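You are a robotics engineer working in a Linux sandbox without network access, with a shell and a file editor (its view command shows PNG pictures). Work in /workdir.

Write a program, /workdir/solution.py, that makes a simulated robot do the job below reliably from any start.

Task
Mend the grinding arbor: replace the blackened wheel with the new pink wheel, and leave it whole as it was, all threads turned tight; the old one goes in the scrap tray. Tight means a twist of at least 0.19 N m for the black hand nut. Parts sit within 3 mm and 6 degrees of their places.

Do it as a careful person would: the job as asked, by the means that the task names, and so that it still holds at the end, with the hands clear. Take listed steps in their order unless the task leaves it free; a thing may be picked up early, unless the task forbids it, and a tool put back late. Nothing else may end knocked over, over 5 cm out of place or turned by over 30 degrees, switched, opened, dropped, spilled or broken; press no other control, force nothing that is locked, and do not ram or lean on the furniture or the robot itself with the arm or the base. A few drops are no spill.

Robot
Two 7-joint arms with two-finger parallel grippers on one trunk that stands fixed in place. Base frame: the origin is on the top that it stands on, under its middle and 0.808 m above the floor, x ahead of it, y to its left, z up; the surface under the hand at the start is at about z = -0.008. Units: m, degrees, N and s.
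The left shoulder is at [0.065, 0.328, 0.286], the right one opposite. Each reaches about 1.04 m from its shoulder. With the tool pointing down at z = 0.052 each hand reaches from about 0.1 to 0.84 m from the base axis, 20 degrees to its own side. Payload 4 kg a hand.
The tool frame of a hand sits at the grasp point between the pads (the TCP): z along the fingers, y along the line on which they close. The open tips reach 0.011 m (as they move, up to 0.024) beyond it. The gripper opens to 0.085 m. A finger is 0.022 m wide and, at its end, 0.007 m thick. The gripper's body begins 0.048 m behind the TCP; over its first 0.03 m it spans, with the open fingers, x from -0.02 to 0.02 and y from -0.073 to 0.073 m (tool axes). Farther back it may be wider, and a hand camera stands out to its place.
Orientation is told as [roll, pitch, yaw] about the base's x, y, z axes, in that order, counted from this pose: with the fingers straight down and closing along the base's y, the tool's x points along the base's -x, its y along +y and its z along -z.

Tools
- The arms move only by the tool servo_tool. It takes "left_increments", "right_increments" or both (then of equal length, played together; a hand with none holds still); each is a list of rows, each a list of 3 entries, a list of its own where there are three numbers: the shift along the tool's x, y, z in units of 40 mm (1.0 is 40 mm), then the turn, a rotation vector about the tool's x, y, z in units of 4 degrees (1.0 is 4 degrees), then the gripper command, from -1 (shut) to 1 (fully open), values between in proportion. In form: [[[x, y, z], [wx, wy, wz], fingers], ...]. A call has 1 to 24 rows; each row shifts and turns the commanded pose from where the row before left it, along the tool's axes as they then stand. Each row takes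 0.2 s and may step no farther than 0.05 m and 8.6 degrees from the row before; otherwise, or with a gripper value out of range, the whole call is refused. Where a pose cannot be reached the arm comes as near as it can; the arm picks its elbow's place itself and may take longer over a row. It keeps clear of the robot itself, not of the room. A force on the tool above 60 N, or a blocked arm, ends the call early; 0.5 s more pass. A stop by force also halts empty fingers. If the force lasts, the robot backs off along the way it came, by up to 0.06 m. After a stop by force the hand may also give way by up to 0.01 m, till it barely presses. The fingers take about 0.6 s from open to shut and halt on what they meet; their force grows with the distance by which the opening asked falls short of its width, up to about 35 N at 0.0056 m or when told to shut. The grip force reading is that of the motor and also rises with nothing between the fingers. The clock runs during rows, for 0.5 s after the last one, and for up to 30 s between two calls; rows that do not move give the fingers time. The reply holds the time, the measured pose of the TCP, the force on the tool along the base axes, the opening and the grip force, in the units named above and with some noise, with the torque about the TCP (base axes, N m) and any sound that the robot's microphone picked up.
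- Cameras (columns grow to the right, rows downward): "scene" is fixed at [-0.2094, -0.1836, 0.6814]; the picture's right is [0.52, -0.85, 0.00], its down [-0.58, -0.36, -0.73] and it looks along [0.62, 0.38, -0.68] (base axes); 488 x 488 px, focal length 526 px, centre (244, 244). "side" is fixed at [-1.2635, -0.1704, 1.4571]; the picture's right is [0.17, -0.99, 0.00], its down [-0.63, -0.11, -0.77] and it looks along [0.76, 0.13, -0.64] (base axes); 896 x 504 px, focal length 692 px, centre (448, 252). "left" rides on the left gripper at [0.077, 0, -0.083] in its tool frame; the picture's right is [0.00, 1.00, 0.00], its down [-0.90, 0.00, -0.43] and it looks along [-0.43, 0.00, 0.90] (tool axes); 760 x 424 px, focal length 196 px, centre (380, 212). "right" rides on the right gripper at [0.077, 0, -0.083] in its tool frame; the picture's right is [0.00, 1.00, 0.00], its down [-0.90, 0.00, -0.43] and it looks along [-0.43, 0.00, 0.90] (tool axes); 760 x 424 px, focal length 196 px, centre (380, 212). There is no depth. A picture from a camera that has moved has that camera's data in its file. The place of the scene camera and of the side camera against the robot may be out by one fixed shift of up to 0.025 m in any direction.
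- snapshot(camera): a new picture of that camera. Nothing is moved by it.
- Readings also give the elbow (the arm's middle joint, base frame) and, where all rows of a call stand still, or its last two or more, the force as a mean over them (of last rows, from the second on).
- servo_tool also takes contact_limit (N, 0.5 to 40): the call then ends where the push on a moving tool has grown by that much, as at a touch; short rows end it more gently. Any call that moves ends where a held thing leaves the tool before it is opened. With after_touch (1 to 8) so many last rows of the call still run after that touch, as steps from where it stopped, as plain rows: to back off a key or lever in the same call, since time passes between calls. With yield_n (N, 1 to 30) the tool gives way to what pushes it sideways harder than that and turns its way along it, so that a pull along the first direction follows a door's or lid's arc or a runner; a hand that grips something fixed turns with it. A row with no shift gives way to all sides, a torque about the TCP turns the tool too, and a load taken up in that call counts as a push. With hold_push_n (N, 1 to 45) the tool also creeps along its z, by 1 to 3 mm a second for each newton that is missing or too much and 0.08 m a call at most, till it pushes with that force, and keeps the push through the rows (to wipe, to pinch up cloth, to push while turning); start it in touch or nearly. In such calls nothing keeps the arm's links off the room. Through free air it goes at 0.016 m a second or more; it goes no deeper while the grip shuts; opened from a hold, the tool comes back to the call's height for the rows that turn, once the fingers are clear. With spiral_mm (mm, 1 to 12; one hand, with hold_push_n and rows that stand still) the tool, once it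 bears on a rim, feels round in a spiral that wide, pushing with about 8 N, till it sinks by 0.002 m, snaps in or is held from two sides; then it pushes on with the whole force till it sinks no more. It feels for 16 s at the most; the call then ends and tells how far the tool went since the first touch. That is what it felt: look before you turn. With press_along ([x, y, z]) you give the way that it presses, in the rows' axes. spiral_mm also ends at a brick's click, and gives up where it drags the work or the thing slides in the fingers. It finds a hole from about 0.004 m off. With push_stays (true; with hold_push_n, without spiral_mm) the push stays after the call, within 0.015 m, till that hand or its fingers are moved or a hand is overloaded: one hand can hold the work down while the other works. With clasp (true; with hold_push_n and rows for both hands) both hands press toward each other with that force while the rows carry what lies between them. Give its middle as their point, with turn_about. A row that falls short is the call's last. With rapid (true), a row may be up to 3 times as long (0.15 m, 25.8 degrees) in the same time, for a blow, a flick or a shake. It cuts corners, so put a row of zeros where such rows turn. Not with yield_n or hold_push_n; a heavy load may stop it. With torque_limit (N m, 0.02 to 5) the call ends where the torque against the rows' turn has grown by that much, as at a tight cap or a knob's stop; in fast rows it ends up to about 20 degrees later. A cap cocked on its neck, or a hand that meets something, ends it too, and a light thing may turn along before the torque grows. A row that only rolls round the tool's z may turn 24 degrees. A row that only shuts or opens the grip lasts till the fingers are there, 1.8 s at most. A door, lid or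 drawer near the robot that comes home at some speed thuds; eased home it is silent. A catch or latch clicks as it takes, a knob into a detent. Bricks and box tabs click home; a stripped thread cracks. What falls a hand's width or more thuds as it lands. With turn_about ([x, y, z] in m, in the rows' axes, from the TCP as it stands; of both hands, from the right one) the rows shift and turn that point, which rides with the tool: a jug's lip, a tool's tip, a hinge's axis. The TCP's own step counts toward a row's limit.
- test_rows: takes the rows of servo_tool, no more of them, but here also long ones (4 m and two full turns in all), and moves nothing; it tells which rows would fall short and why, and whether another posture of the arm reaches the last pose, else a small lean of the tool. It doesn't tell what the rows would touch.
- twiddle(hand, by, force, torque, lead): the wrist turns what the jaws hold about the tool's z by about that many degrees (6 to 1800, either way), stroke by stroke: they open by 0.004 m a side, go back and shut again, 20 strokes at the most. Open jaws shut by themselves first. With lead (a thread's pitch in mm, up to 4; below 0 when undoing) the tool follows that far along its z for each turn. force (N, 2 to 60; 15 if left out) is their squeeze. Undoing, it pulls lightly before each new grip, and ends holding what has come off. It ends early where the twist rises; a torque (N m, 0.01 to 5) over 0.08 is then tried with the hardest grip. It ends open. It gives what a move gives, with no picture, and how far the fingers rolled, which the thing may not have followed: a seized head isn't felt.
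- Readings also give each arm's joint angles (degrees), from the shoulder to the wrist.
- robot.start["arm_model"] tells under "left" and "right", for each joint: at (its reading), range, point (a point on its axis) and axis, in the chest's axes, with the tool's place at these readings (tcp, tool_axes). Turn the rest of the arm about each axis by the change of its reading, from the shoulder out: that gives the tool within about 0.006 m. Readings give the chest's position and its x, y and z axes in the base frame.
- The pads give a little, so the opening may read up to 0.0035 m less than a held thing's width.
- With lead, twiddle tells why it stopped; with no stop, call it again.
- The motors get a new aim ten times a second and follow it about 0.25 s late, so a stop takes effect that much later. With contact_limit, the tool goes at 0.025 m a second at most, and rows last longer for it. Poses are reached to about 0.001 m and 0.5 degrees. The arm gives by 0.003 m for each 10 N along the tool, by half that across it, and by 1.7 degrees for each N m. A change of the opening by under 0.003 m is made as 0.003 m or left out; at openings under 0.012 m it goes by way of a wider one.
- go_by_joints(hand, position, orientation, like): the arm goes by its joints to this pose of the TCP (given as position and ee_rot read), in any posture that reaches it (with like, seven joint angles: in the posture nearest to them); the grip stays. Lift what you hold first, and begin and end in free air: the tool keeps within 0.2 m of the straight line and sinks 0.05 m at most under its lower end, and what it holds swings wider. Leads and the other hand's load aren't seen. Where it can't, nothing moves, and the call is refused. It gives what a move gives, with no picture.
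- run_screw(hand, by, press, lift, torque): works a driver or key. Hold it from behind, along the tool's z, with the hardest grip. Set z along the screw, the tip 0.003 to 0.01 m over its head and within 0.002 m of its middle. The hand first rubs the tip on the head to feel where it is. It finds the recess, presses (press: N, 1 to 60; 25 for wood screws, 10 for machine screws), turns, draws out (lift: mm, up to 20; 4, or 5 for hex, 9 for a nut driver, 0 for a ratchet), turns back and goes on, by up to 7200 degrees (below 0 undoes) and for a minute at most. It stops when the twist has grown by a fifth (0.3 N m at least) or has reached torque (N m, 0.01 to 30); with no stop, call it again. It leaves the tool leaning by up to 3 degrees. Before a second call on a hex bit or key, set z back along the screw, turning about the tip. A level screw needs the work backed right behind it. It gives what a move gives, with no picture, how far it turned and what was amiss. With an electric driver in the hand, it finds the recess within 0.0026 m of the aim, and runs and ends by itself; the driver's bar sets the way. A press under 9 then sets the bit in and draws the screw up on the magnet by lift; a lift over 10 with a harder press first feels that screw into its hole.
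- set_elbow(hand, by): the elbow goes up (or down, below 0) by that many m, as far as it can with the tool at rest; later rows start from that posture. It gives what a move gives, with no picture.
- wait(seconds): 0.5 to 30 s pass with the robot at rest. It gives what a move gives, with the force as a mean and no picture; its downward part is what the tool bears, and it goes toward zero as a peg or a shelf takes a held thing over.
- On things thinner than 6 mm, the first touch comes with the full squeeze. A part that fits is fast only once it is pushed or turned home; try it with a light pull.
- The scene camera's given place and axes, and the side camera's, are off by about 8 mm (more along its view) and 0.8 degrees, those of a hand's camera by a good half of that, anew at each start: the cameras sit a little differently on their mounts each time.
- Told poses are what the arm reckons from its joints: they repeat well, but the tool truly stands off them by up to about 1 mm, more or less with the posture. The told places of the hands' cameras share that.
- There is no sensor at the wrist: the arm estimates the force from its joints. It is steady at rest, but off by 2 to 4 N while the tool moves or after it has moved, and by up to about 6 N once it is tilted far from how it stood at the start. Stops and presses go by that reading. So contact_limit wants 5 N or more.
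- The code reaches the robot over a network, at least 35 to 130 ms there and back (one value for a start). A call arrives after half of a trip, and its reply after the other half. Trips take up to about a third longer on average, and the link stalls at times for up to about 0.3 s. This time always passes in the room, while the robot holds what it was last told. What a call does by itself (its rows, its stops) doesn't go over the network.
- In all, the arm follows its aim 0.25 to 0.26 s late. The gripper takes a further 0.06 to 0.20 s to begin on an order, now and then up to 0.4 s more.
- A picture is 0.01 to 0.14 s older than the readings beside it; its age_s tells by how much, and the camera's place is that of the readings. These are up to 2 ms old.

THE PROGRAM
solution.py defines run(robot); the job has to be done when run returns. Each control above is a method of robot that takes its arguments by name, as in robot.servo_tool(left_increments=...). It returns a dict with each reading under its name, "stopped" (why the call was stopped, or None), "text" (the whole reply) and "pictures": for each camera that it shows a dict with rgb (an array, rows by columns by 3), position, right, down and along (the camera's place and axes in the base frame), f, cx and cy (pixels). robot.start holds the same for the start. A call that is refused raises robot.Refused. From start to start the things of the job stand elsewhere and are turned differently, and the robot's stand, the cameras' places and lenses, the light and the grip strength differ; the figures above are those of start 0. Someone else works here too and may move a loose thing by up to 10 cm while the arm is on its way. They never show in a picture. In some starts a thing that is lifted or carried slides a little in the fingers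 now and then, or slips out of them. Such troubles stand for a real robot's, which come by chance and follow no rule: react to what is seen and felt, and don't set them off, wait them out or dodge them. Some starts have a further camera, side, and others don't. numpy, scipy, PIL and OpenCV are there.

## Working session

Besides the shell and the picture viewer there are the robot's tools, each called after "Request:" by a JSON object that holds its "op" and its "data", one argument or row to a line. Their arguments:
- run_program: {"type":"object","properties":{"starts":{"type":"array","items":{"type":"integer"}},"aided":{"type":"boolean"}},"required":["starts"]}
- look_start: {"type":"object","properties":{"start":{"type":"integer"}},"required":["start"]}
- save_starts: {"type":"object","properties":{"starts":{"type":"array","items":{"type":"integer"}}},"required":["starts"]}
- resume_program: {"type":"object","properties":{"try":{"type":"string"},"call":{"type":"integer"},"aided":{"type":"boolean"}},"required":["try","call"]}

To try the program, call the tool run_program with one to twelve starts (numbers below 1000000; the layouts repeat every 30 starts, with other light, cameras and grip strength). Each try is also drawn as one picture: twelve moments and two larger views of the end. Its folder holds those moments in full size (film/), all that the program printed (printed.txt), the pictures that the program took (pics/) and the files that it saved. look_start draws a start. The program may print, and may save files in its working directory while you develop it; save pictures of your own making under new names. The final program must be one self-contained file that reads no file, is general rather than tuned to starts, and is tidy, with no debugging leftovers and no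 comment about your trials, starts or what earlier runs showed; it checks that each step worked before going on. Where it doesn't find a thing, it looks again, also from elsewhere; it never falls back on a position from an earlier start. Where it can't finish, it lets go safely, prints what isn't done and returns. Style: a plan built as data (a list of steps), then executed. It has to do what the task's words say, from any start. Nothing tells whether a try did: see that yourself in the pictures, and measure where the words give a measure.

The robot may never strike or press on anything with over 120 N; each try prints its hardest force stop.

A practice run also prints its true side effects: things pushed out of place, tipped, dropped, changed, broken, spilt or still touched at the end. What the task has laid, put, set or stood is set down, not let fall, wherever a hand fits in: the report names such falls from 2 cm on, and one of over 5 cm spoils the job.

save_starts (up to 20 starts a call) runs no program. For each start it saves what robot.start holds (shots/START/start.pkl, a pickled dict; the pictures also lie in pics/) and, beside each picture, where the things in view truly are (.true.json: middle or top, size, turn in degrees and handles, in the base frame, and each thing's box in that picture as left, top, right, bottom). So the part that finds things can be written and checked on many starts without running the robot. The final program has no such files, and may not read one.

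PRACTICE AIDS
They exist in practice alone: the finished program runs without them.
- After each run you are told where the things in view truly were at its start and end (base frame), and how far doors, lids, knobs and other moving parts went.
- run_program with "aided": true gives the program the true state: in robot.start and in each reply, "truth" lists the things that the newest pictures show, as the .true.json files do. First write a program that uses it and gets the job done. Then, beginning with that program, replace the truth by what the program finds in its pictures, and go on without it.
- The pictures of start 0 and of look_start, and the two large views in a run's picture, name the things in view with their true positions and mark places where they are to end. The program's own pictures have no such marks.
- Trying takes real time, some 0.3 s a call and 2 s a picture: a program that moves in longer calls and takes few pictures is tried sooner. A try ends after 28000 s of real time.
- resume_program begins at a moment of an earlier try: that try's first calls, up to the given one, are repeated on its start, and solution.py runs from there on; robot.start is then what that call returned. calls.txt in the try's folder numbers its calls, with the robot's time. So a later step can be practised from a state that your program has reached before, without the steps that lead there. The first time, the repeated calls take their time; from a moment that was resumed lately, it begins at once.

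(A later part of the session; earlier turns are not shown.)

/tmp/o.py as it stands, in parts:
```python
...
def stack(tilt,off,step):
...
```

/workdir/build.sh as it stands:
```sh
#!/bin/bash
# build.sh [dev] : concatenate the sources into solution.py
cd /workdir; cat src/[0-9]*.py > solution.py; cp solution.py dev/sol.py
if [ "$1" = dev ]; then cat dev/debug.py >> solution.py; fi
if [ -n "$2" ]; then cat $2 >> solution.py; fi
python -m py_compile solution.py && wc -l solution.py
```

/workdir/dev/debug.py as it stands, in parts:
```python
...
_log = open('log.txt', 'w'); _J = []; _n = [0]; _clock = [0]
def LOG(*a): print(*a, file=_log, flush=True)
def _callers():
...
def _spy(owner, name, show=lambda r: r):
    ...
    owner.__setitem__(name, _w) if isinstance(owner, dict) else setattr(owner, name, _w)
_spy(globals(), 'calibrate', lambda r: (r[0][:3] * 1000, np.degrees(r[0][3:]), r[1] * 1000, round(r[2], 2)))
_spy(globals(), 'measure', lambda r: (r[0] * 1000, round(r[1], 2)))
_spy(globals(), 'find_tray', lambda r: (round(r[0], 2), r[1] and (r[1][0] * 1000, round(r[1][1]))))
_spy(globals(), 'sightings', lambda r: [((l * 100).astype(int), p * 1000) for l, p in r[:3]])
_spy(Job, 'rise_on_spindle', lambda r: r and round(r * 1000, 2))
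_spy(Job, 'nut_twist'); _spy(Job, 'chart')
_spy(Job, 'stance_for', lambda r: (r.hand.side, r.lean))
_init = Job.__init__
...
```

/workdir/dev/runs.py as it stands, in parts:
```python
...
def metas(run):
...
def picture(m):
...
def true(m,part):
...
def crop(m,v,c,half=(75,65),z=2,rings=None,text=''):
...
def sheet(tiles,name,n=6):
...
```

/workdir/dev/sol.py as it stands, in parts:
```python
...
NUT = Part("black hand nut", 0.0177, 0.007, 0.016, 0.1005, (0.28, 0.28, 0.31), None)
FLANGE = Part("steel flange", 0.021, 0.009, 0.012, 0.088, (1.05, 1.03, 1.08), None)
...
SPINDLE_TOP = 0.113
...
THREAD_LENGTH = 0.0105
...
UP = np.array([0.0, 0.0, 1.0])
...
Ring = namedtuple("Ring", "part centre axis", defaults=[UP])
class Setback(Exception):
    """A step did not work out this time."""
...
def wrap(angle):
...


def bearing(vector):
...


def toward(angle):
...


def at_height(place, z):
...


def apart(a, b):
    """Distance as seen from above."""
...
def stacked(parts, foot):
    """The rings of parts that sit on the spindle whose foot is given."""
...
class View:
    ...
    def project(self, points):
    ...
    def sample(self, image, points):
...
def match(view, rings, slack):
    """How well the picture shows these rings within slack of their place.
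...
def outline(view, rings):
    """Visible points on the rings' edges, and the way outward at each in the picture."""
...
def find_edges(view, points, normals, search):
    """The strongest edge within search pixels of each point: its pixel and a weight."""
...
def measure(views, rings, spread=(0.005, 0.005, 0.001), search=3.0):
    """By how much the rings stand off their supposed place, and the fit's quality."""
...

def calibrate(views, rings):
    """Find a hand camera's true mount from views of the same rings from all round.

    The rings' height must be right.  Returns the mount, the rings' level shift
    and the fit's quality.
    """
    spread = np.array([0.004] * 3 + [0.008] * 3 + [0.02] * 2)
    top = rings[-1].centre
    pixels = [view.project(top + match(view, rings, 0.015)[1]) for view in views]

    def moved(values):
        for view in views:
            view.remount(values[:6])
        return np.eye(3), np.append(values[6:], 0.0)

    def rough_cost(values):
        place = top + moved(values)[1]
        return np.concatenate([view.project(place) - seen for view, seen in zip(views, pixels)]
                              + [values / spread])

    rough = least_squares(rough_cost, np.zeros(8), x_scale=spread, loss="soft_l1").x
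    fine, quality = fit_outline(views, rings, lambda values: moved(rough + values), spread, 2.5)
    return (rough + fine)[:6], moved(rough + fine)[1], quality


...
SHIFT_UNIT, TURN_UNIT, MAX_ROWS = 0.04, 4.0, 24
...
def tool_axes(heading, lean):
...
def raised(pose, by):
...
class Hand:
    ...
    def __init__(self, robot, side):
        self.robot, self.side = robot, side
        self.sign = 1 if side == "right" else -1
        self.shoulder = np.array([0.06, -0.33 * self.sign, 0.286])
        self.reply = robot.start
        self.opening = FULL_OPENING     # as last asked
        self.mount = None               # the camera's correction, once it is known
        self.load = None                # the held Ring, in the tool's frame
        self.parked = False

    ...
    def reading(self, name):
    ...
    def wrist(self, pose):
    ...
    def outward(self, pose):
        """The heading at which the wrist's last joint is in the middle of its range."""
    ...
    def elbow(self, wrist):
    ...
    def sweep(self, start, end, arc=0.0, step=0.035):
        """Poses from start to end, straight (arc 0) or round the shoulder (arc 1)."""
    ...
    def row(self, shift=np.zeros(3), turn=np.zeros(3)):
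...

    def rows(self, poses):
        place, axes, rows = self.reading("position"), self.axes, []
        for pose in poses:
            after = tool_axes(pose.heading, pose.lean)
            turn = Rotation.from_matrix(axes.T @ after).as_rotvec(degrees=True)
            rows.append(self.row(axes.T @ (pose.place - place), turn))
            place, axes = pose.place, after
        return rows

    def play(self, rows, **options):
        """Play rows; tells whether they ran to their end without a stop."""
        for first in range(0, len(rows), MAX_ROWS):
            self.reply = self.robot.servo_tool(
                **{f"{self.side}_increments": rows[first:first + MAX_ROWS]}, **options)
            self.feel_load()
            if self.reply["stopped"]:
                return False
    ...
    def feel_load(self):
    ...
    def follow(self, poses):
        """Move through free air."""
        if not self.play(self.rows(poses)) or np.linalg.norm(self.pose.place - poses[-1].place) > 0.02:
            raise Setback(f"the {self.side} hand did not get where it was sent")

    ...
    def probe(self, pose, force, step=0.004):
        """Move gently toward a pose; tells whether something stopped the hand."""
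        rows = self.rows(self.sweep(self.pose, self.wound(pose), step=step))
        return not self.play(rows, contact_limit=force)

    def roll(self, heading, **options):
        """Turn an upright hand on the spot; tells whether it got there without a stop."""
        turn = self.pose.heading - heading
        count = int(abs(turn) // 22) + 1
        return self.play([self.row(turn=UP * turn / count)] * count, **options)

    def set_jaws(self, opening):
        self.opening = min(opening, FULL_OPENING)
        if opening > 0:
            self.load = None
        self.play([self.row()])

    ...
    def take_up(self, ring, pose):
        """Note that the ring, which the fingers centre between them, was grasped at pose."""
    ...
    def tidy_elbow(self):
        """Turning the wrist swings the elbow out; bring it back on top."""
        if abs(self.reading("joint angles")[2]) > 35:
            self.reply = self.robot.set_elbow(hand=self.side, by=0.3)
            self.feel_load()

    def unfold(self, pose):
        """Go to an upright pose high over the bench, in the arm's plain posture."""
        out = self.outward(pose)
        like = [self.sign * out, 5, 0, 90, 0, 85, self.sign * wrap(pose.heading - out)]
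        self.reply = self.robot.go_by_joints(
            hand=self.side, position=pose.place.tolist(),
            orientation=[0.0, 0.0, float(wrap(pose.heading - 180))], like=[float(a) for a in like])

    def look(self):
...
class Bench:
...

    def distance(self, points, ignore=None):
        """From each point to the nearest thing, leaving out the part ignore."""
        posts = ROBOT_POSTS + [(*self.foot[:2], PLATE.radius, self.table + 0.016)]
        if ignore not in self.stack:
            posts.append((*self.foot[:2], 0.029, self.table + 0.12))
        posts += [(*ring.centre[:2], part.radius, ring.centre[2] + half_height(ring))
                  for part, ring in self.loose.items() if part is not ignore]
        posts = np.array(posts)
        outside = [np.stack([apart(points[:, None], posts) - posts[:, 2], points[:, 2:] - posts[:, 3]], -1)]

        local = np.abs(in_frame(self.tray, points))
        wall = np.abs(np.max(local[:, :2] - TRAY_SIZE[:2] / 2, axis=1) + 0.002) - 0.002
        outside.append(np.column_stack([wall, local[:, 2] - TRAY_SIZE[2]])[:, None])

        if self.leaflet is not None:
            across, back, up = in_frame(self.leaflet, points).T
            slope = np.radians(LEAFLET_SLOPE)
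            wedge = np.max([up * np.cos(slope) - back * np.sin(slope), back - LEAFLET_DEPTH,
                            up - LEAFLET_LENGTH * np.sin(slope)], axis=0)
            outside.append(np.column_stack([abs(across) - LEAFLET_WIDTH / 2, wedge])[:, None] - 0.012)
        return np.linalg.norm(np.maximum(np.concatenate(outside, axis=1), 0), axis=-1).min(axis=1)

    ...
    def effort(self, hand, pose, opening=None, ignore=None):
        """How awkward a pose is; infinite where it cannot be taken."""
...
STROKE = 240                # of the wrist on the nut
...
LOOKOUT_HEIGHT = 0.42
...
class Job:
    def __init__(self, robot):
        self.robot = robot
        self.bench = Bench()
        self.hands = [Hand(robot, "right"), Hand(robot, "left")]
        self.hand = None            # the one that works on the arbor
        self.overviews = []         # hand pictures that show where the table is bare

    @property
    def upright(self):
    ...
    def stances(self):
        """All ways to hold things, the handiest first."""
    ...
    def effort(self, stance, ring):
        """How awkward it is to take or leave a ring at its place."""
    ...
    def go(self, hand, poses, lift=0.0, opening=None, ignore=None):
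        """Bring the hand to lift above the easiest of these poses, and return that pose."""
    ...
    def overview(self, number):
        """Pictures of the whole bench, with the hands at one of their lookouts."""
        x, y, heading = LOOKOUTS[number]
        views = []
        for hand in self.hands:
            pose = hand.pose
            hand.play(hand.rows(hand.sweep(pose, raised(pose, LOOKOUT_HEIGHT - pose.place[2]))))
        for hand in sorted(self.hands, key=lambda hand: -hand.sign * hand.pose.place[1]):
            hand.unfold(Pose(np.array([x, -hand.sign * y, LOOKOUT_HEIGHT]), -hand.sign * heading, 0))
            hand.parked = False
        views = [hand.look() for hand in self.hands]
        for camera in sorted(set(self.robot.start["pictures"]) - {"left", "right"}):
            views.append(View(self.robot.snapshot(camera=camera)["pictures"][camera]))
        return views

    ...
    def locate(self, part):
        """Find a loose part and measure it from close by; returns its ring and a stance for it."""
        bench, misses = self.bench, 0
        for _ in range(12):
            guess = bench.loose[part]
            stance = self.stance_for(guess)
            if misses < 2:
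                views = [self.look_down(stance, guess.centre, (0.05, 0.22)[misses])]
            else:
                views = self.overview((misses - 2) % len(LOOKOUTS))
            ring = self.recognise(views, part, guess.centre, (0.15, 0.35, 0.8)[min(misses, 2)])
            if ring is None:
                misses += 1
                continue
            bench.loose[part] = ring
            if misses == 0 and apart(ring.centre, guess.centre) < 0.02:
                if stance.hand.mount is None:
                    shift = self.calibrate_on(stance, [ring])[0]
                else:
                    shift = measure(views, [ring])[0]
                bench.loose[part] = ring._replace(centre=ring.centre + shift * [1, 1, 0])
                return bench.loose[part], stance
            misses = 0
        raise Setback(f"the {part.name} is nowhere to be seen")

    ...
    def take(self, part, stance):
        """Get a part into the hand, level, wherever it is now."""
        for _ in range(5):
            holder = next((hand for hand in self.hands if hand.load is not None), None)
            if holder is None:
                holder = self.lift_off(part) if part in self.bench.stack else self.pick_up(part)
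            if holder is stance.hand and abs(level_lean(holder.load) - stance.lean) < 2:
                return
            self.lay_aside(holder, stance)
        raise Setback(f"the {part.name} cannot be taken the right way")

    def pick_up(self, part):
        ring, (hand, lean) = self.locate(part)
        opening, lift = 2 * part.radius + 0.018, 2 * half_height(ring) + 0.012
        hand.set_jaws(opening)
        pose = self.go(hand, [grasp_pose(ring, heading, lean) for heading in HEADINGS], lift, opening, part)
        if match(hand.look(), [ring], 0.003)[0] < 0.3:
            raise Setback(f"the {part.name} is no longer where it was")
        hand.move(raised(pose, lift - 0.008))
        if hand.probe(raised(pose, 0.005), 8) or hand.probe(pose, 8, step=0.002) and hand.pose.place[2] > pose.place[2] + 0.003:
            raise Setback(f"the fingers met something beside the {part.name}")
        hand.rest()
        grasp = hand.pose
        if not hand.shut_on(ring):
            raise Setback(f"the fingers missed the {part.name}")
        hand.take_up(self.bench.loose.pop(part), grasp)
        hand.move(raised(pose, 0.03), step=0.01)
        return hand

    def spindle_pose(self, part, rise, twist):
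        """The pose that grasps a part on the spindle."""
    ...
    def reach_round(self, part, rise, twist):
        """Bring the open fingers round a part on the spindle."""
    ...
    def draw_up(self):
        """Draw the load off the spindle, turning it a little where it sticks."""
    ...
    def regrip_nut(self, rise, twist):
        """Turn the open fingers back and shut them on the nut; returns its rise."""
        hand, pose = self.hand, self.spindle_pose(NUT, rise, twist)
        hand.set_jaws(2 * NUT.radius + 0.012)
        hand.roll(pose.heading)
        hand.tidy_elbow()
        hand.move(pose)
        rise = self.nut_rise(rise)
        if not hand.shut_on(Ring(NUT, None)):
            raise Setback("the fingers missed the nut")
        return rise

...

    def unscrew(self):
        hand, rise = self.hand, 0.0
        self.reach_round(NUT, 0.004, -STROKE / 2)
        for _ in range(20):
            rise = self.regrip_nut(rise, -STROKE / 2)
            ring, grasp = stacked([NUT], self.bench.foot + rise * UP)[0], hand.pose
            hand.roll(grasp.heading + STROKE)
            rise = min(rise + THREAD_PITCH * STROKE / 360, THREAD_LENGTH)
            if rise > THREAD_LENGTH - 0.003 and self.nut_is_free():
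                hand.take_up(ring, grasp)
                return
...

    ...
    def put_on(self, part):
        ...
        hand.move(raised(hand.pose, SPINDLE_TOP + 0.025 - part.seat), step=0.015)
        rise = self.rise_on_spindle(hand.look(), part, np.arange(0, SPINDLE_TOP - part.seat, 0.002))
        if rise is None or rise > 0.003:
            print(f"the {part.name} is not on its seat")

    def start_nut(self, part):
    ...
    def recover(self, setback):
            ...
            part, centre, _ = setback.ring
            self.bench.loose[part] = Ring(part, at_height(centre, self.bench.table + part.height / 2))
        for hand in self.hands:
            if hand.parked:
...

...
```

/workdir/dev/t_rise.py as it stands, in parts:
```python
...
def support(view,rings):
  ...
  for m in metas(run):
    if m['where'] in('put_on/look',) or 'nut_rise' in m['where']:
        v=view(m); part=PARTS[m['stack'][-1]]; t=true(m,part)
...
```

```bash
cd /workdir && cat > dev/edit.py <<'E'
def sub(file,*pairs):
    p=f'/workdir/{file}' if '/' in file else __import__('glob').glob(f'/workdir/src/{file}*.py')[0]
    s=open(p).read()
    for a,b in zip(pairs[::2],pairs[1::2]):
        assert s.count(a)==1,(s.count(a),a)
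        s=s.replace(a,b)
    open(p,'w').write(s)
def func(file,name,new):
    """replace a def (method or function) by new text"""
    import ast,glob
    p=glob.glob(f'/workdir/src/{file}*.py')[0]; s=open(p).read(); L=s.split('\n')
    n=[x for x in ast.walk(ast.parse(s)) if isinstance(x,ast.FunctionDef) and x.name==name]; assert len(n)==1,(name,len(n))
    new=new.strip('\n').split('\n') if new.strip() else []
    end=n[0].end_lineno
    if not new:
        while end<len(L)-1 and not L[end].strip(): end+=1
    open(p,'w').write('\n'.join(L[:n[0].lineno-1]+new+L[end:]))
E
cd dev && python - <<'E'
from edit import *
sub('30','''        self.mount = None  ''','''        self.aim = None                 # the pose last asked, unless the arm was stopped since
        self.mount = None  ''')
func('30','rows','''
    def rows(self, poses):
        """Rows through these poses.  They make up for only a part of the present
        error, since the joints stick a little and would else overshoot."""
        place, axes, rows = self.reading("position"), self.axes, []
        if self.aim is not None and np.linalg.norm(self.aim.place - place) < 0.003:
            lag = Rotation.from_matrix(tool_axes(self.aim.heading, self.aim.lean) @ axes.T).as_rotvec()
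            place = place + 0.6 * (self.aim.place - place)
            axes = Rotation.from_rotvec(0.6 * lag).as_matrix() @ axes
        for pose in poses:
            after = tool_axes(pose.heading, pose.lean)
            turn = Rotation.from_matrix(axes.T @ after).as_rotvec(degrees=True)
            rows.append(self.row(axes.T @ (pose.place - place), turn))
            place, axes = pose.place, after
        return rows
''')
func('30','play','''
    def play(self, rows, aim, **options):
        """Play rows that lead to aim; tells whether they ran to their end without a stop."""
        self.aim = None
        for first in range(0, len(rows), MAX_ROWS):
            self.reply = self.robot.servo_tool(
                **{f"{self.side}_increments": rows[first:first + MAX_ROWS]}, **options)
            self.feel_load()
            if self.reply["stopped"]:
                return False
        if aim is not None and abs(wrap(aim.heading - self.pose.heading)) < 1 and "hold_push_n" not in options:
            self.aim = aim
        return True
''')
sub('30','self.play(self.rows(poses))','self.play(self.rows(poses), poses[-1])',
 'self.play(rows, contact_limit=force)','self.play(rows, pose, contact_limit=force)',
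 '''        return self.play([self.row(turn=UP * turn / count)] * count, **options)''',
 '''        aim = self.aim and self.aim._replace(heading=self.aim.heading - turn)
        return self.play([self.row(turn=UP * turn / count)] * count, aim, **options)''',
 'self.play([self.row()])','self.play([self.row()], self.aim)',
 '''abs(self.reading("joint angles")[2]) > 35:''','''self.reading("elbow")[2] < self.elbow(self.wrist(self.pose))[2] - 0.02:''',
 '''        out = self.outward(pose)
        like''','''        self.aim, out = None, self.outward(pose)
        like''')
sub('20','''def calibrate(views, rings):''','''def support(view, rings):
    """The share of the rings' outline that lies on edges of the picture."""
    points, normals = outline(view, rings)
    pixels, weights = find_edges(view, points, normals, 2.0)
    return np.sum(weights * np.exp(-np.sum((pixels - view.project(points)) ** 2, axis=1))) / max(len(points), 1)


def nut_rise(view, foot):
    """How far the nut stands over its seat, by its far rim; None if that is not seen."""
    rises = np.arange(-0.004, THREAD_LENGTH + 0.008, 0.00025)
    out = np.array([toward(bearing(foot - view.eye) + angle) for angle in range(-50, 51, 5)])
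    top = foot + UP * (NUT.seat + NUT.height + rises[:, None, None])
    inside, outside = (view.sample(view.rgb.max(axis=-1), top + out * (NUT.radius + off))
                       for off in (-0.0012, 0.0008))
    step = np.median(outside - inside, axis=1)
    return rises[step.argmax()] if step.max() > 0.15 else None


def calibrate(views, rings):''')
func('50','rise_on_spindle','''
    def rise_on_spindle(self, part):
        """Look how far over its seat the topmost part on the spindle stands."""
        bench = self.bench
        self.go(self.hand, [self.spindle_pose(NUT, 0.045, twist) for twist in (0, -60, 60)])
        view = self.hand.look()
        if part is NUT:
            return nut_rise(view, bench.foot) or 0.0
        below = stacked(bench.stack[-2:-1], bench.foot)
        rises = np.arange(0, SPINDLE_TOP - part.seat + 0.002, 0.001)
        return max(rises, key=lambda rise: support(view, below + stacked([part], bench.foot + rise * UP))
                   + 0.05 * (rise < 0.002))
''')
func('50','nut_rise','')
sub('50','''hand.play(hand.rows(hand.sweep(pose, raised(pose, LOOKOUT_HEIGHT - pose.place[2]))))''','''hand.play(hand.rows(hand.sweep(pose, raised(pose, LOOKOUT_HEIGHT - pose.place[2]))), None)''',
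'''        views = []
        for hand in self.hands:
            pose = hand.pose''','''        for hand in self.hands:
            pose = hand.pose''',
'''        rise = self.nut_rise(rise)
        if not hand.shut_on(Ring(NUT, None)):
            raise Setback("the fingers missed the nut")
        return rise''','''        seen = nut_rise(hand.look(), self.bench.foot)
        self.grip_on_spindle(NUT)
        return rise if seen is None else seen''',
'''        rise = self.rise_on_spindle(hand.look(), part, np.arange(0, SPINDLE_TOP - part.seat, 0.002))
        if rise is None or rise > 0.003:
            print(f"the {part.name} is not on its seat")
''','',
'''    def unscrew(self):
        hand, rise = self.hand, 0.0
        self.reach_round(NUT, 0.004, -STROKE / 2)''','''    def unscrew(self, rise):
        hand = self.hand
        self.reach_round(NUT, rise, -STROKE / 2)''',
'''        if not hand.shut_on(ring):
            raise Setback(f"the fingers missed the {part.name}")
        hand.take_up(self''','''        if not hand.shut_on(part):
            raise Setback(f"the fingers missed the {part.name}")
        hand.take_up(self''',
'''            self.bench.loose[part] = Ring(part, at_height(centre, self.bench.table + part.height / 2))
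''','''            if apart(centre, self.bench.foot) < part.bore:
                self.bench.stack.append(part)
            else:
                self.bench.drop(part, centre)
''',
'''            stance = self.stance_for(guess)
''','''            stance = self.stance_for(guess, guess._replace(centre=guess.centre + 0.16 * UP))
''')
func('50','stance_for','''
    def stance_for(self, *rings):
        """The handiest stance for the first of these rings that a hand can reach."""
        for ring in rings:
            efforts = [self.effort(stance, ring) + 0.1 * rank + (rank > 0) + (stance.hand is not self.hand)
                       for rank, stance in enumerate(self.stances())]
            if np.isfinite(min(efforts)):
                return self.stances()[int(np.argmin(efforts))]
        raise Setback(f"no hand reaches the place of the {rings[0].part.name}")
''')
func('50','lift_off','''
    def grip_on_spindle(self, part):
        if not self.hand.shut_on(part):
            self.bench.stack.remove(part)
            self.bench.drop(part, self.bench.foot)
            raise Setback(f"the {part.name} is not on the spindle")

    def lift_off(self, part):
        hand, rise = self.hand, self.rise_on_spindle(part)
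        if part is NUT:
            self.unscrew(rise)
        else:
            self.reach_round(part, rise, 0)
            grasp = hand.pose
            self.grip_on_spindle(part)
            hand.take_up(stacked([part], self.bench.foot + rise * UP)[0], grasp)
        self.bench.stack.remove(part)
        self.draw_up()
        return hand
''')
func('30','shut_on','''
    def shut_on(self, part):
        """Shut the fingers; tells whether they hold something as wide as this part."""
        self.set_jaws(0.0)
        return abs(self.reading("gripper_width") - 2 * part.radius) < 0.0035
''')
sub('40','''    def distance(self''','''    def drop(self, part, place):
        """Note that a part is to be looked for on the table round this place."""
        self.loose[part] = Ring(part, at_height(place, self.table + part.height / 2))

    def distance(self''')
sub('dev/debug.py',"_spy(Job, 'nut_twist');","_spy(globals(), 'nut_rise', lambda r: r and round(r * 1000, 2)); _spy(Job, 'nut_twist', lambda r: round(r, 2));",
 "round(r[2], 2))","float(round(r[2], 2)))","round(r[1], 2))","float(round(r[1], 2)))","(round(r[0], 2),","(float(round(r[0], 2)),",
 "def LOG(*a): print(*a, file=_log, flush=True)","def LOG(*a): print(' '.join(' '.join(map(str, a)).split()).replace('[ ', '[').replace('array', ''), file=_log, flush=True)")
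E
cd ..; ./build.sh dev
```

```text
1514 solution.py
```

Request:
{"op": "run_program", "data": {
  "starts": [0,1,4,7,8,11,13,18,19,20,26,29],
  "aided": true
}}

```text
start 0: the program ran to its end; ended at 698 s after 445 calls; force stops 0; side effects: none; picture: runs/013_start0/film.png
truly, at the start (base frame, m): pink wheel middle [0.479, 0.352, 0.002], turned 48.0 degrees; thin green wheel middle [0.35, 0.151, 0.074], turned -133.0 degrees; steel flange middle [0.35, 0.151, 0.086], turned -133.0 degrees; black hand nut middle [0.35, 0.151, 0.101], turned -133.0 degrees; blackened wheel middle [0.35, 0.151, 0.044], turned -133.0 degrees; scrap top [0.219, -0.072, -0.004], turned -136.0 degrees; leaflet middle [0.496, -0.113, 0.125], turned -132.0 degrees; coarse blue wheel middle [0.577, 0.309, 0.0], turned -133.0 degrees; scrap tray middle [0.219, -0.072, 0.007], turned -136.0 degrees
truly, at the end (base frame, m): pink wheel middle [0.35, 0.151, 0.044], turned 17.0 degrees; wide brass spacer middle [0.35, 0.152, 0.061], turned -147.0 degrees; thin green wheel middle [0.35, 0.151, 0.074], turned -133.0 degrees; steel flange middle [0.35, 0.151, 0.086], turned -166.0 degrees; black hand nut middle [0.35, 0.151, 0.101], turned -11.0 degrees; blackened wheel middle [0.221, -0.074, 0.006], turned -116.0 degrees; scrap top [0.219, -0.072, -0.004], turned -136.0 degrees
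While trying to take off the flange: the steel flange slipped out of the fingers.
The arbor is mended and the blackened wheel is in the scrap tray.
calls 445 real 688s cpu 10s

start 1: the program ran to its end; ended at 737 s after 474 calls; force stops 0; side effects: none; picture: runs/013_start1/film.png
truly, at the start (base frame, m): pink wheel middle [0.659, -0.081, 0.004], turned 62.0 degrees; thin green wheel middle [0.538, -0.055, 0.076], turned 171.0 degrees; steel flange middle [0.538, -0.055, 0.088], turned 171.0 degrees; black hand nut middle [0.538, -0.055, 0.103], turned 171.0 degrees; blackened wheel middle [0.538, -0.055, 0.046], turned 171.0 degrees; scrap top [0.255, 0.034, -0.002], turned -173.0 degrees; leaflet middle [0.489, -0.281, 0.127], turned 165.0 degrees; scrap tray middle [0.255, 0.034, 0.009], turned -173.0 degrees
truly, at the end (base frame, m): pink wheel middle [0.538, -0.055, 0.046], turned 65.0 degrees; thin green wheel middle [0.538, -0.055, 0.076], turned 173.0 degrees; steel flange middle [0.538, -0.055, 0.088], turned 171.0 degrees; black hand nut middle [0.538, -0.055, 0.103], turned -51.0 degrees; blackened wheel middle [0.256, 0.033, 0.008], turned -159.0 degrees; scrap top [0.255, 0.034, -0.002], turned -173.0 degrees; leaflet middle [0.489, -0.281, 0.127], turned 165.0 degrees
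While trying to put on the pink wheel: the pink wheel slipped out of the fingers.
While trying to put the green wheel back: the thin green wheel slipped out of the fingers.
The arbor is mended and the blackened wheel is in the scrap tray.
calls 474 real 714s cpu 11s

start 4: the program ran to its end; ended at 856 s after 627 calls; force stops 0; side effects: none; picture: runs/013_start4/film.png
truly, at the start (base frame, m): pink wheel middle [0.201, 0.181, 0.001], turned 51.0 degrees; wide brass spacer middle [0.247, 0.091, 0.06], turned -75.0 degrees; thin green wheel middle [0.247, 0.091, 0.073], turned -75.0 degrees; steel flange middle [0.247, 0.091, 0.085], turned -75.0 degrees; black hand nut middle [0.247, 0.091, 0.1], turned -75.0 degrees; blackened wheel middle [0.247, 0.091, 0.043], turned -75.0 degrees; scrap top [0.242, -0.216, -0.005], turned -49.0 degrees; leaflet middle [0.537, 0.154, 0.124], turned -68.0 degrees; coarse blue wheel middle [0.233, 0.367, -0.001], turned -75.0 degrees; scrap tray middle [0.242, -0.216, 0.006], turned -49.0 degrees
truly, at the end (base frame, m): pink wheel middle [0.201, 0.181, 0.001], turned 51.0 degrees; wide brass spacer middle [0.367, 0.051, -0.002], turned -35.0 degrees; thin green wheel middle [0.308, 0.191, -0.003], turned -126.0 degrees; steel flange middle [0.107, 0.091, -0.003], turned -66.0 degrees; black hand nut middle [0.308, -0.029, -0.001], turned -95.0 degrees; blackened wheel middle [0.166, -0.01, 0.001], turned -51.0 degrees; scrap top [0.242, -0.216, -0.005], turned -49.0 degrees; scrap tray middle [0.242, -0.216, 0.006], turned -49.0 degrees; coarse blue wheel middle [0.233, 0.367, -0.001], turned -75.0 degrees; leaflet middle [0.537, 0.154, 0.124], turned -68.0 degrees
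While trying to put the blackened wheel in the scrap tray: the blackened wheel slipped out of the fingers.
While trying to put the blackened wheel in the scrap tray: the blackened wheel slipped out of the fingers.
While trying to put the blackened wheel in the scrap tray: the blackened wheel cannot be taken the right way.
While trying to put the blackened wheel in the scrap tray: the blackened wheel cannot be taken the right way.
While trying to put the blackened wheel in the scrap tray: the blackened wheel is no longer where it was.
While trying to put the blackened wheel in the scrap tray: the blackened wheel cannot be taken the right way.
Not done: put the blackened wheel in the scrap tray; put on the pink wheel; put the spacer back; put the green wheel back; put the flange back; start the hand nut on its thread; turn the hand nut tight; take the hands away.
calls 627 real 805s cpu 14s

start 7: the program ran to its end; ended at 1106 s after 835 calls; force stops 0; side effects: none; picture: runs/013_start7/film.png
truly, at the start (base frame, m): pink wheel middle [0.525, 0.387, 0.004], turned 102.0 degrees; wide brass spacer middle [0.4, 0.378, 0.063], turned -129.0 degrees; thin green wheel middle [0.4, 0.378, 0.076], turned -129.0 degrees; steel flange middle [0.4, 0.378, 0.088], turned -129.0 degrees; black hand nut middle [0.4, 0.378, 0.102], turned -129.0 degrees; blackened wheel middle [0.4, 0.378, 0.046], turned -129.0 degrees; scrap top [0.213, 0.166, -0.002], turned -103.0 degrees; coarse blue wheel middle [0.616, 0.55, 0.002], turned -129.0 degrees; scrap tray middle [0.213, 0.166, 0.009], turned -103.0 degrees; leaflet middle [0.671, 0.183, 0.127], turned -116.0 degrees
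truly, at the end (base frame, m): pink wheel middle [0.525, 0.387, 0.004], turned 102.0 degrees; wide brass spacer middle [0.399, 0.177, 0.001], turned -122.0 degrees; thin green wheel middle [0.36, 0.518, 0.0], turned -152.0 degrees; steel flange middle [0.459, 0.497, 0.0], turned -122.0 degrees; black hand nut middle [0.46, 0.257, 0.002], turned 165.0 degrees; blackened wheel middle [0.479, 0.598, 0.004], turned -92.0 degrees; scrap top [0.213, 0.166, -0.002], turned -103.0 degrees; coarse blue wheel middle [0.616, 0.55, 0.002], turned -129.0 degrees
While trying to put the blackened wheel in the scrap tray: the blackened wheel cannot be taken the right way.
While trying to put the blackened wheel in the scrap tray: the blackened wheel cannot be taken the right way.
While trying to put the blackened wheel in the scrap tray: the blackened wheel cannot be taken the right way.
While trying to put the blackened wheel in the scrap tray: the blackened wheel cannot be taken the right way.
While trying to put the blackened wheel in the scrap tray: the blackened wheel cannot be taken the right way.
While trying to put the blackened wheel in the scrap tray: the blackened wheel cannot be taken the right way.
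Not done: put the blackened wheel in the scrap tray; put on the pink wheel; put the spacer back; put the green wheel back; put the flange back; start the hand nut on its thread; turn the hand nut tight; take the hands away.
calls 835 real 949s cpu 16s

start 8: the program ran to its end; ended at 829 s after 554 calls; force stops 0; side effects: none; picture: runs/013_start8/film.png
truly, at the start (base frame, m): pink wheel middle [0.941, 0.104, 0.004], turned 2.0 degrees; thin green wheel middle [0.542, 0.009, 0.076], turned 178.0 degrees; steel flange middle [0.542, 0.009, 0.088], turned 178.0 degrees; black hand nut middle [0.542, 0.009, 0.102], turned 178.0 degrees; blackened wheel middle [0.542, 0.009, 0.046], turned 178.0 degrees; scrap top [0.262, 0.015, -0.002], turned -146.0 degrees; leaflet middle [0.599, -0.286, 0.127], turned -173.0 degrees; scrap tray middle [0.262, 0.015, 0.009], turned -146.0 degrees
truly, at the end (base frame, m): pink wheel middle [0.542, 0.009, 0.046], turned 14.0 degrees; thin green wheel middle [0.542, 0.009, 0.076], turned 134.0 degrees; steel flange middle [0.542, 0.009, 0.088], turned 180.0 degrees; black hand nut middle [0.542, 0.009, 0.102], turned -45.0 degrees; blackened wheel middle [0.262, 0.016, 0.008], turned 122.0 degrees; scrap top [0.262, 0.015, -0.002], turned -146.0 degrees; leaflet middle [0.599, -0.286, 0.127], turned -173.0 degrees
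While trying to put the green wheel back: the thin green wheel is no longer where it was.
While trying to take the hands away: the left hand did not get where it was sent.
The arbor is mended and the blackened wheel is in the scrap tray.
calls 554 real 828s cpu 11s

start 11: the program ran to its end; ended at 1074 s after 771 calls; force stops 0; side effects: none; picture: runs/013_start11/film.png
truly, at the start (base frame, m): pink wheel middle [0.353, -0.006, 0.006], turned 137.0 degrees; thin green wheel middle [0.513, -0.022, 0.078], turned 2.0 degrees; steel flange middle [0.513, -0.022, 0.09], turned 2.0 degrees; black hand nut middle [0.513, -0.022, 0.104], turned 2.0 degrees; blackened wheel middle [0.513, -0.022, 0.048], turned 2.0 degrees; scrap top [0.723, -0.024, 0.0], turned 42.0 degrees; leaflet middle [0.602, 0.191, 0.128], turned 0.0 degrees; coarse blue wheel middle [0.241, 0.029, 0.004], turned 2.0 degrees
truly, at the end (base frame, m): pink wheel middle [0.353, -0.006, 0.006], turned 137.0 degrees; thin green wheel middle [0.353, -0.122, 0.002], turned -2.0 degrees; steel flange middle [0.574, -0.142, 0.002], turned 28.0 degrees; black hand nut middle [0.453, -0.141, 0.004], turned -160.0 degrees; blackened wheel middle [0.413, -0.062, 0.006], turned -23.0 degrees; scrap top [0.723, -0.024, 0.0], turned 42.0 degrees; coarse blue wheel middle [0.241, 0.029, 0.004], turned 2.0 degrees; leaflet middle [0.602, 0.191, 0.128], turned 0.0 degrees; scrap tray middle [0.723, -0.024, 0.011], turned 42.0 degrees
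While trying to put the blackened wheel in the scrap tray: the blackened wheel cannot be taken the right way.
While trying to put the blackened wheel in the scrap tray: the blackened wheel slipped out of the fingers.
While trying to put the blackened wheel in the scrap tray: the blackened wheel cannot be taken the right way.
While trying to put the blackened wheel in the scrap tray: the blackened wheel cannot be taken the right way.
While trying to put the blackened wheel in the scrap tray: the blackened wheel is no longer where it was.
While trying to put the blackened wheel in the scrap tray: the blackened wheel cannot be taken the right way.
Not done: put the blackened wheel in the scrap tray; put on the pink wheel; put the spacer back; put the green wheel back; put the flange back; start the hand nut on its thread; turn the hand nut tight; take the hands away.
calls 771 real 941s cpu 16s

start 13: the program ran to its end; ended at 1144 s after 836 calls; force stops 0; side effects: none; picture: runs/013_start13/film.png
truly, at the start (base frame, m): pink wheel middle [0.283, 0.055, 0.002], turned -179.0 degrees; wide brass spacer middle [0.457, 0.032, 0.061], turned 10.0 degrees; thin green wheel middle [0.457, 0.032, 0.074], turned 10.0 degrees; steel flange middle [0.457, 0.032, 0.086], turned 10.0 degrees; black hand nut middle [0.457, 0.032, 0.1], turned 10.0 degrees; blackened wheel middle [0.457, 0.032, 0.044], turned 10.0 degrees; scrap top [0.717, -0.029, -0.004], turned 34.0 degrees; leaflet middle [0.461, 0.294, 0.125], turned 26.0 degrees; coarse blue wheel middle [0.181, 0.042, 0.0], turned 10.0 degrees
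truly, at the end (base frame, m): pink wheel middle [0.283, 0.055, 0.002], turned -179.0 degrees; wide brass spacer middle [0.337, -0.028, -0.001], turned 17.0 degrees; thin green wheel middle [0.497, -0.088, -0.002], turned 18.0 degrees; steel flange middle [0.578, 0.091, -0.002], turned 32.0 degrees; black hand nut middle [0.398, -0.088, 0.0], turned -56.0 degrees; blackened wheel middle [0.557, -0.007, 0.002], turned -8.0 degrees; scrap top [0.717, -0.029, -0.004], turned 34.0 degrees; scrap tray middle [0.717, -0.029, 0.007], turned 34.0 degrees; leaflet middle [0.461, 0.294, 0.125], turned 26.0 degrees; coarse blue wheel middle [0.181, 0.042, 0.0], turned 10.0 degrees
While trying to put the blackened wheel in the scrap tray: the blackened wheel cannot be taken the right way.
While trying to put the blackened wheel in the scrap tray: the blackened wheel cannot be taken the right way.
While trying to put the blackened wheel in the scrap tray: the blackened wheel cannot be taken the right way.
While trying to put the blackened wheel in the scrap tray: the blackened wheel cannot be taken the right way.
While trying to put the blackened wheel in the scrap tray: the blackened wheel cannot be taken the right way.
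While trying to put the blackened wheel in the scrap tray: the blackened wheel cannot be taken the right way.
Not done: put the blackened wheel in the scrap tray; put on the pink wheel; put the spacer back; put the green wheel back; put the flange back; start the hand nut on its thread; turn the hand nut tight; take the hands away.
calls 836 real 1004s cpu 17s

start 18: the program ran to its end; ended at 706 s after 443 calls; force stops 0; side effects: none; picture: runs/013_start18/film.png
truly, at the start (base frame, m): pink wheel middle [0.318, 0.212, 0.005], turned 86.0 degrees; thin green wheel middle [0.278, 0.069, 0.077], turned -95.0 degrees; steel flange middle [0.278, 0.069, 0.089], turned -95.0 degrees; black hand nut middle [0.278, 0.069, 0.104], turned -95.0 degrees; blackened wheel middle [0.278, 0.069, 0.047], turned -95.0 degrees; scrap top [0.127, -0.182, -0.001], turned -72.0 degrees; leaflet middle [0.504, -0.029, 0.128], turned -81.0 degrees; coarse blue wheel middle [0.359, 0.334, 0.003], turned -95.0 degrees
truly, at the end (base frame, m): pink wheel middle [0.278, 0.069, 0.047], turned 111.0 degrees; wide brass spacer middle [0.278, 0.069, 0.064], turned -94.0 degrees; thin green wheel middle [0.278, 0.069, 0.077], turned -110.0 degrees; steel flange middle [0.278, 0.069, 0.089], turned -95.0 degrees; black hand nut middle [0.278, 0.069, 0.104], turned 11.0 degrees; blackened wheel middle [0.129, -0.182, 0.009], turned -60.0 degrees; scrap top [0.127, -0.182, -0.001], turned -72.0 degrees
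The arbor is mended and the blackened wheel is in the scrap tray.
calls 443 real 687s cpu 10s

start 19: the program ran to its end; ended at 382 s after 245 calls; force stops 0; side effects: none; picture: runs/013_start19/film.png
truly, at the start (base frame, m): pink wheel middle [0.17, 0.319, 0.003], turned 51.0 degrees; wide brass spacer middle [0.237, 0.095, 0.062], turned -80.0 degrees; thin green wheel middle [0.237, 0.095, 0.075], turned -80.0 degrees; steel flange middle [0.237, 0.095, 0.087], turned -80.0 degrees; black hand nut middle [0.237, 0.095, 0.101], turned -80.0 degrees; blackened wheel middle [0.237, 0.095, 0.045], turned -80.0 degrees; scrap top [0.311, -0.181, -0.003], turned -105.0 degrees; leaflet middle [0.499, 0.264, 0.125], turned -76.0 degrees; scrap tray middle [0.311, -0.181, 0.008], turned -105.0 degrees; coarse blue wheel middle [0.25, 0.371, 0.001], turned -80.0 degrees
truly, at the end (base frame, m): pink wheel middle [0.17, 0.319, 0.003], turned 51.0 degrees; wide brass spacer middle [0.178, -0.126, 0.0], turned -72.0 degrees; thin green wheel middle [0.357, 0.035, -0.001], turned -117.0 degrees; steel flange middle [0.296, -0.026, -0.001], turned -98.0 degrees; black hand nut middle [0.177, -0.025, 0.001], turned -128.0 degrees; blackened wheel middle [0.311, -0.182, 0.007], turned -72.0 degrees; scrap top [0.311, -0.181, -0.003], turned -105.0 degrees; scrap tray middle [0.311, -0.181, 0.008], turned -105.0 degrees
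While trying to put on the pink wheel: row 3 steps farther than a row can; nothing moved.
While trying to put on the pink wheel: row 3 steps farther than a row can; nothing moved.
While trying to put on the pink wheel: row 3 steps farther than a row can; nothing moved.
While trying to put on the pink wheel: row 3 steps farther than a row can; nothing moved.
While trying to put on the pink wheel: row 3 steps farther than a row can; nothing moved.
While trying to put on the pink wheel: row 3 steps farther than a row can; nothing moved.
Not done: put on the pink wheel; put the spacer back; put the green wheel back; put the flange back; start the hand nut on its thread; turn the hand nut tight; take the hands away.
calls 239 real 368s cpu 9s

start 20: the program ran to its end; ended at 739 s after 493 calls; force stops 0; side effects: none; picture: runs/013_start20/film.png
truly, at the start (base frame, m): pink wheel middle [0.095, 0.228, 0.001], turned -7.0 degrees; thin green wheel middle [0.283, 0.074, 0.073], turned -86.0 degrees; steel flange middle [0.283, 0.074, 0.085], turned -86.0 degrees; black hand nut middle [0.283, 0.074, 0.1], turned -86.0 degrees; blackened wheel middle [0.283, 0.074, 0.043], turned -86.0 degrees; scrap top [0.172, -0.176, -0.005], turned -122.0 degrees; leaflet middle [0.542, 0.228, 0.124], turned -93.0 degrees; scrap tray middle [0.172, -0.176, 0.006], turned -122.0 degrees; coarse blue wheel middle [0.326, 0.347, -0.001], turned -86.0 degrees
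truly, at the end (base frame, m): pink wheel middle [0.283, 0.073, 0.043], turned 169.0 degrees; wide brass spacer middle [0.283, 0.074, 0.06], turned -146.0 degrees; thin green wheel middle [0.283, 0.073, 0.073], turned -87.0 degrees; steel flange middle [0.283, 0.074, 0.085], turned -86.0 degrees; black hand nut middle [0.283, 0.074, 0.1], turned -102.0 degrees; blackened wheel middle [0.171, -0.175, 0.005], turned -97.0 degrees; scrap top [0.172, -0.176, -0.005], turned -122.0 degrees
While trying to put the spacer back: the brass spacer is no longer where it was.
The arbor is mended and the blackened wheel is in the scrap tray.
calls 493 real 742s cpu 11s

start 26: the program ran to its end; ended at 822 s after 655 calls; force stops 0; side effects: none; picture: runs/013_start26/film.png
truly, at the start (base frame, m): pink wheel middle [0.268, 0.319, 0.004], turned -14.0 degrees; thin green wheel middle [0.242, 0.21, 0.076], turned -93.0 degrees; steel flange middle [0.242, 0.21, 0.088], turned -93.0 degrees; black hand nut middle [0.242, 0.21, 0.103], turned -93.0 degrees; blackened wheel middle [0.242, 0.21, 0.046], turned -93.0 degrees; scrap top [0.176, -0.063, -0.002], turned -77.0 degrees; leaflet middle [0.511, 0.185, 0.127], turned -85.0 degrees; scrap tray middle [0.176, -0.063, 0.009], turned -77.0 degrees; coarse blue wheel middle [0.315, 0.477, 0.002], turned -93.0 degrees
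truly, at the end (base frame, m): pink wheel middle [0.242, 0.21, 0.046], turned 12.0 degrees; thin green wheel middle [0.242, 0.21, 0.076], turned -55.0 degrees; steel flange middle [0.302, 0.09, 0.0], turned -105.0 degrees; black hand nut middle [0.122, 0.149, 0.002], turned -102.0 degrees; blackened wheel middle [0.177, -0.063, 0.008], turned 1.0 degrees; scrap top [0.176, -0.063, -0.002], turned -77.0 degrees; leaflet middle [0.511, 0.185, 0.127], turned -85.0 degrees
While trying to put the green wheel back: the thin green wheel is no longer where it was.
While trying to put the flange back: the steel flange is nowhere to be seen.
While trying to put the flange back: the steel flange is nowhere to be seen.
While trying to put the flange back: the steel flange is nowhere to be seen.
While trying to put the flange back: the steel flange is nowhere to be seen.
While trying to put the flange back: the steel flange is nowhere to be seen.
While trying to put the flange back: the steel flange is nowhere to be seen.
Not done: put the flange back; start the hand nut on its thread; turn the hand nut tight; take the hands away.
calls 655 real 757s cpu 22s

start 29: the program ran to its end; ended at 1062 s after 816 calls; force stops 0; side effects: none; picture: runs/013_start29/film.png
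truly, at the start (base frame, m): pink wheel middle [0.573, -0.071, 0.008], turned 51.0 degrees; wide brass spacer middle [0.546, 0.076, 0.067], turned 7.0 degrees; thin green wheel middle [0.546, 0.076, 0.08], turned 7.0 degrees; steel flange middle [0.546, 0.076, 0.092], turned 7.0 degrees; black hand nut middle [0.546, 0.076, 0.107], turned 7.0 degrees; blackened wheel middle [0.546, 0.076, 0.05], turned 7.0 degrees; scrap top [0.801, 0.006, 0.002], turned 21.0 degrees; leaflet middle [0.511, 0.306, 0.131], turned 14.0 degrees; coarse blue wheel middle [0.271, 0.102, 0.006], turned 7.0 degrees
truly, at the end (base frame, m): pink wheel middle [0.622, -0.098, 0.008], turned 44.0 degrees; wide brass spacer middle [0.426, 0.096, 0.005], turned -25.0 degrees; thin green wheel middle [0.646, 0.136, 0.004], turned 20.0 degrees; steel flange middle [0.467, -0.084, 0.004], turned 7.0 degrees; black hand nut middle [0.425, 0.016, 0.006], turned -8.0 degrees; blackened wheel middle [0.506, -0.024, 0.008], turned 67.0 degrees; scrap top [0.801, 0.006, 0.002], turned 21.0 degrees; coarse blue wheel middle [0.271, 0.102, 0.006], turned 7.0 degrees; scrap tray middle [0.801, 0.006, 0.013], turned 21.0 degrees; leaflet middle [0.511, 0.306, 0.131], turned 14.0 degrees
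While trying to put the blackened wheel in the scrap tray: the blackened wheel cannot be taken the right way.
While trying to put the blackened wheel in the scrap tray: the blackened wheel cannot be taken the right way.
While trying to put the blackened wheel in the scrap tray: the blackened wheel cannot be taken the right way.
While trying to put the blackened wheel in the scrap tray: the blackened wheel slipped out of the fingers.
While trying to put the blackened wheel in the scrap tray: the blackened wheel cannot be taken the right way.
While trying to put the blackened wheel in the scrap tray: the blackened wheel cannot be taken the right way.
Not done: put the blackened wheel in the scrap tray; put on the pink wheel; put the spacer back; put the green wheel back; put the flange back; start the hand nut on its thread; turn the hand nut tight; take the hands away.
calls 816 real 971s cpu 18s
```

```bash
cd /workdir; for r in runs/013_start*; do grep -h -B1 "left the tool" $r/log.txt | cut -c1-150 | sed "s/^/${r##*start}: /; s/ F .*w / w /" ; done; echo; grep -B3 "did not get where" runs/013_start8/log.txt | cut -c1-330; echo; for r in runs/013_start*; do echo -n "${r##*start}: "; grep "slide_down\|draw_up/roll\|start_nut/probe" $r/log.txt | grep "TOUCH\|roll" | awk '{printf "%s%s,%s,%s ", ($4 ~ /roll/ ? "ROLL" : ""), $5,$6,$7}'; echo; done; grep -h "> nut_twist" runs/013_start*/log.txt | tr -d '\n'; grep -c TEST runs/013_start*/log.txt | tr '\n' ' '
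```

```text
0: 155 253s l take_off/lift_off/draw_up/probe [-0.1 -0.6 158.3] [0.4 0.1 148.1] w 41.5 g 36 [23 18 -10 119 4 43 -4]
0: 157 256s l take_off/lay_aside/set_down/go/follow [-39.6 -119.8 167.6] [-0.3 0.1 -164.8] w 0.0 g 19 [48 22 -2 110 1 49 -66] hear
1: 238 389s r put_on/present/pick_up/move/follow [120.9 -25.9 52.2] [-0.1 -0.2 -149.8] w 55.9 g 37 [26 61 10 55 -10 65 13]
1: 240 391s r put_on/present/go/follow [121.5 -25.3 176.2] [0. -0.4 -149.8] w 5 (r
1: --
1: 314 488s r put_on/present/pick_up/move/follow [-119.9 -20.4 51.7] [0. -0.2 -119.9] w 55.6 g 38 [34 39 -1 107 2 35 23]
1: 316 490s r put_on/present/go/follow [-120.7 -20.5 175.1] [0. 0.1 -119.9] w 5 (r
11: 410 604s r scrap/pick_up/move/follow [-100.2 -40.5 52.1] [0. 0. -14.8] w 55.7 g 32 [27 40 -15 106 16 36 113]
11: 412 606s r scrap/lay_aside/set_down/go/follow [-99.8 -40.2 66.3] [0. 0. -14.8] w 25.9 g 3 [26 38 -16 105 16 38 114] stopped in 
29: 593 791s l scrap/pick_up/move/follow [-39.8 -100.4 52.2] [-0.3 -0.2 -164.9] w 46.2 g 2 [41 50 5 78 -5 52 -50]
29: 595 791s l scrap/lay_aside/set_down/go/follow [-39.6 -100.4 52.1] [-0.2 -0.3 -164.9] w 0.0 g 14 [41 50 5 78 -5 52 -50] stop
4: 209 339s r scrap/lift_off/grip_on_spindle/shut_on/set_jaws [0.3 -0.1 63.6] [-0.1 0.1 -113.7] w 55.6 g 44 [72 39 9 103 -9 38 9
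4: 210 343s r scrap/lift_off/draw_up/probe [0.1 -0.4 135.4] [-0.1 0.2 -113.7] w 1
4: --
4: 245 393s r scrap/pick_up/move/follow [-79.3 -99.9 51.7] [-0.1 -0.3 -75.2] w 55.6 g 44 [72 32 0 126 0 23 33]
4: 247 395s r scrap/lay_aside/set_down/go/follow [-80. -100.1 67.1] [0. 0.3 -75.2] w 37.2 g 2 [71 29 0 126 0 25 33] stopped in 

> nut_twist 0.3
===== take the hands away
547 818s l stand_clear/move/follow [-0.2 2.4 131.3] [-0.4 -0.2 106.8] F [0.1 -0.6 -1.7] Tz -0.23 w 47.2 g 0 [6 84 -106 71 -90 -108 175] left hand out of reach, approached as far as the arm can: row 1 (row 1: joint 7 at its end (1 is at the shoulder); short by 0.005 m and 0.0 degrees)
!!!!! SETBACK the left hand did not get where it was sent

0: [-0.3,-0.3,64.1] [0.6,-0.5,87. [-0.8,0.1,98.4] [0.7,-0.5,112.6] [-0.2,0.1,135.9] 
1: [0.6,0.6,64. [-0.1,0.2,87.1] [0.3,0.4,98.6] [0.8,0.7,113.2] [-1.1,-0.4,136. 
11: 
13: 
18: [-0.7,-0.,63.7] [0.1,-0.7,87.5] [-0.4,-0.3,98.3] [-0.4,0.4,112.7] [-0.,-0.4,135.9] 
19: 
20: [-0.5,0.2,63.7] [0.,0.4,87.1] [-0.2,-0.2,97.7] [0.1,0.2,112.7] [0.1,-0.4,135.8] 
26: [0.2,-0.3,86.9] [0.3,0.1,98. 
29: 
4: 
7: 
8: [-0.1,-0.4,64.2] [-0.2,0.,114.6] [0.2,-0.1,136.2] 
> nut_twist 0.36> nut_twist 0.03> nut_twist 0.59> nut_twist 0.0> nut_twist 0.24> nut_twist 0.49> nut_twist 0.04> nut_twist 0.18> nut_twist 0.4> nut_twist 0.02> nut_twist 0.15> nut_twist 0.13> nut_twist 0.3runs/013_start0/log.txt:0 runs/013_start1/log.txt:0 runs/013_start11/log.txt:0 runs/013_start13/log.txt:0 runs/013_start18/log.txt:0 runs/013_start19/log.txt:0 runs/013_start20/log.txt:0 runs/013_start26/log.txt:0 runs/013_start29/log.txt:0 runs/013_start4/log.txt:0 runs/013_start7/log.txt:0 runs/013_start8/log.txt:0 
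```

```bash
cd /workdir/dev && cat > t_fl.py <<'E'
from runs import *
T=[]
for run in sorted(os.listdir('/workdir/runs')):
  if not run.startswith(('013','011')): continue
  seen=0
  for m in metas(run):
    t=true(m,FLANGE)
    if t and 'locate/look_down' in m['where'] and m.get('mount') is not None and t[0][2]<0.02:
        v=view(m); c=np.array(t[0])
        if apart(v.eye,c)<0.03 and seen<2 or (apart(v.eye,c)<0.11 and seen==0 and run[-2:] in('t4','t7','11','13','19','29')):
            seen+=1
            T.append(crop(m,v,c,(50,50),2.5,text=f"{run[9:]} {match(v,[Ring(FLANGE,c)],0.003)[0]:.2f} {measure([v],[Ring(FLANGE,c)])[1]:.2f}"))
sheet(T,'fl',7)
E
python t_fl.py
```

```text
(no output)
```

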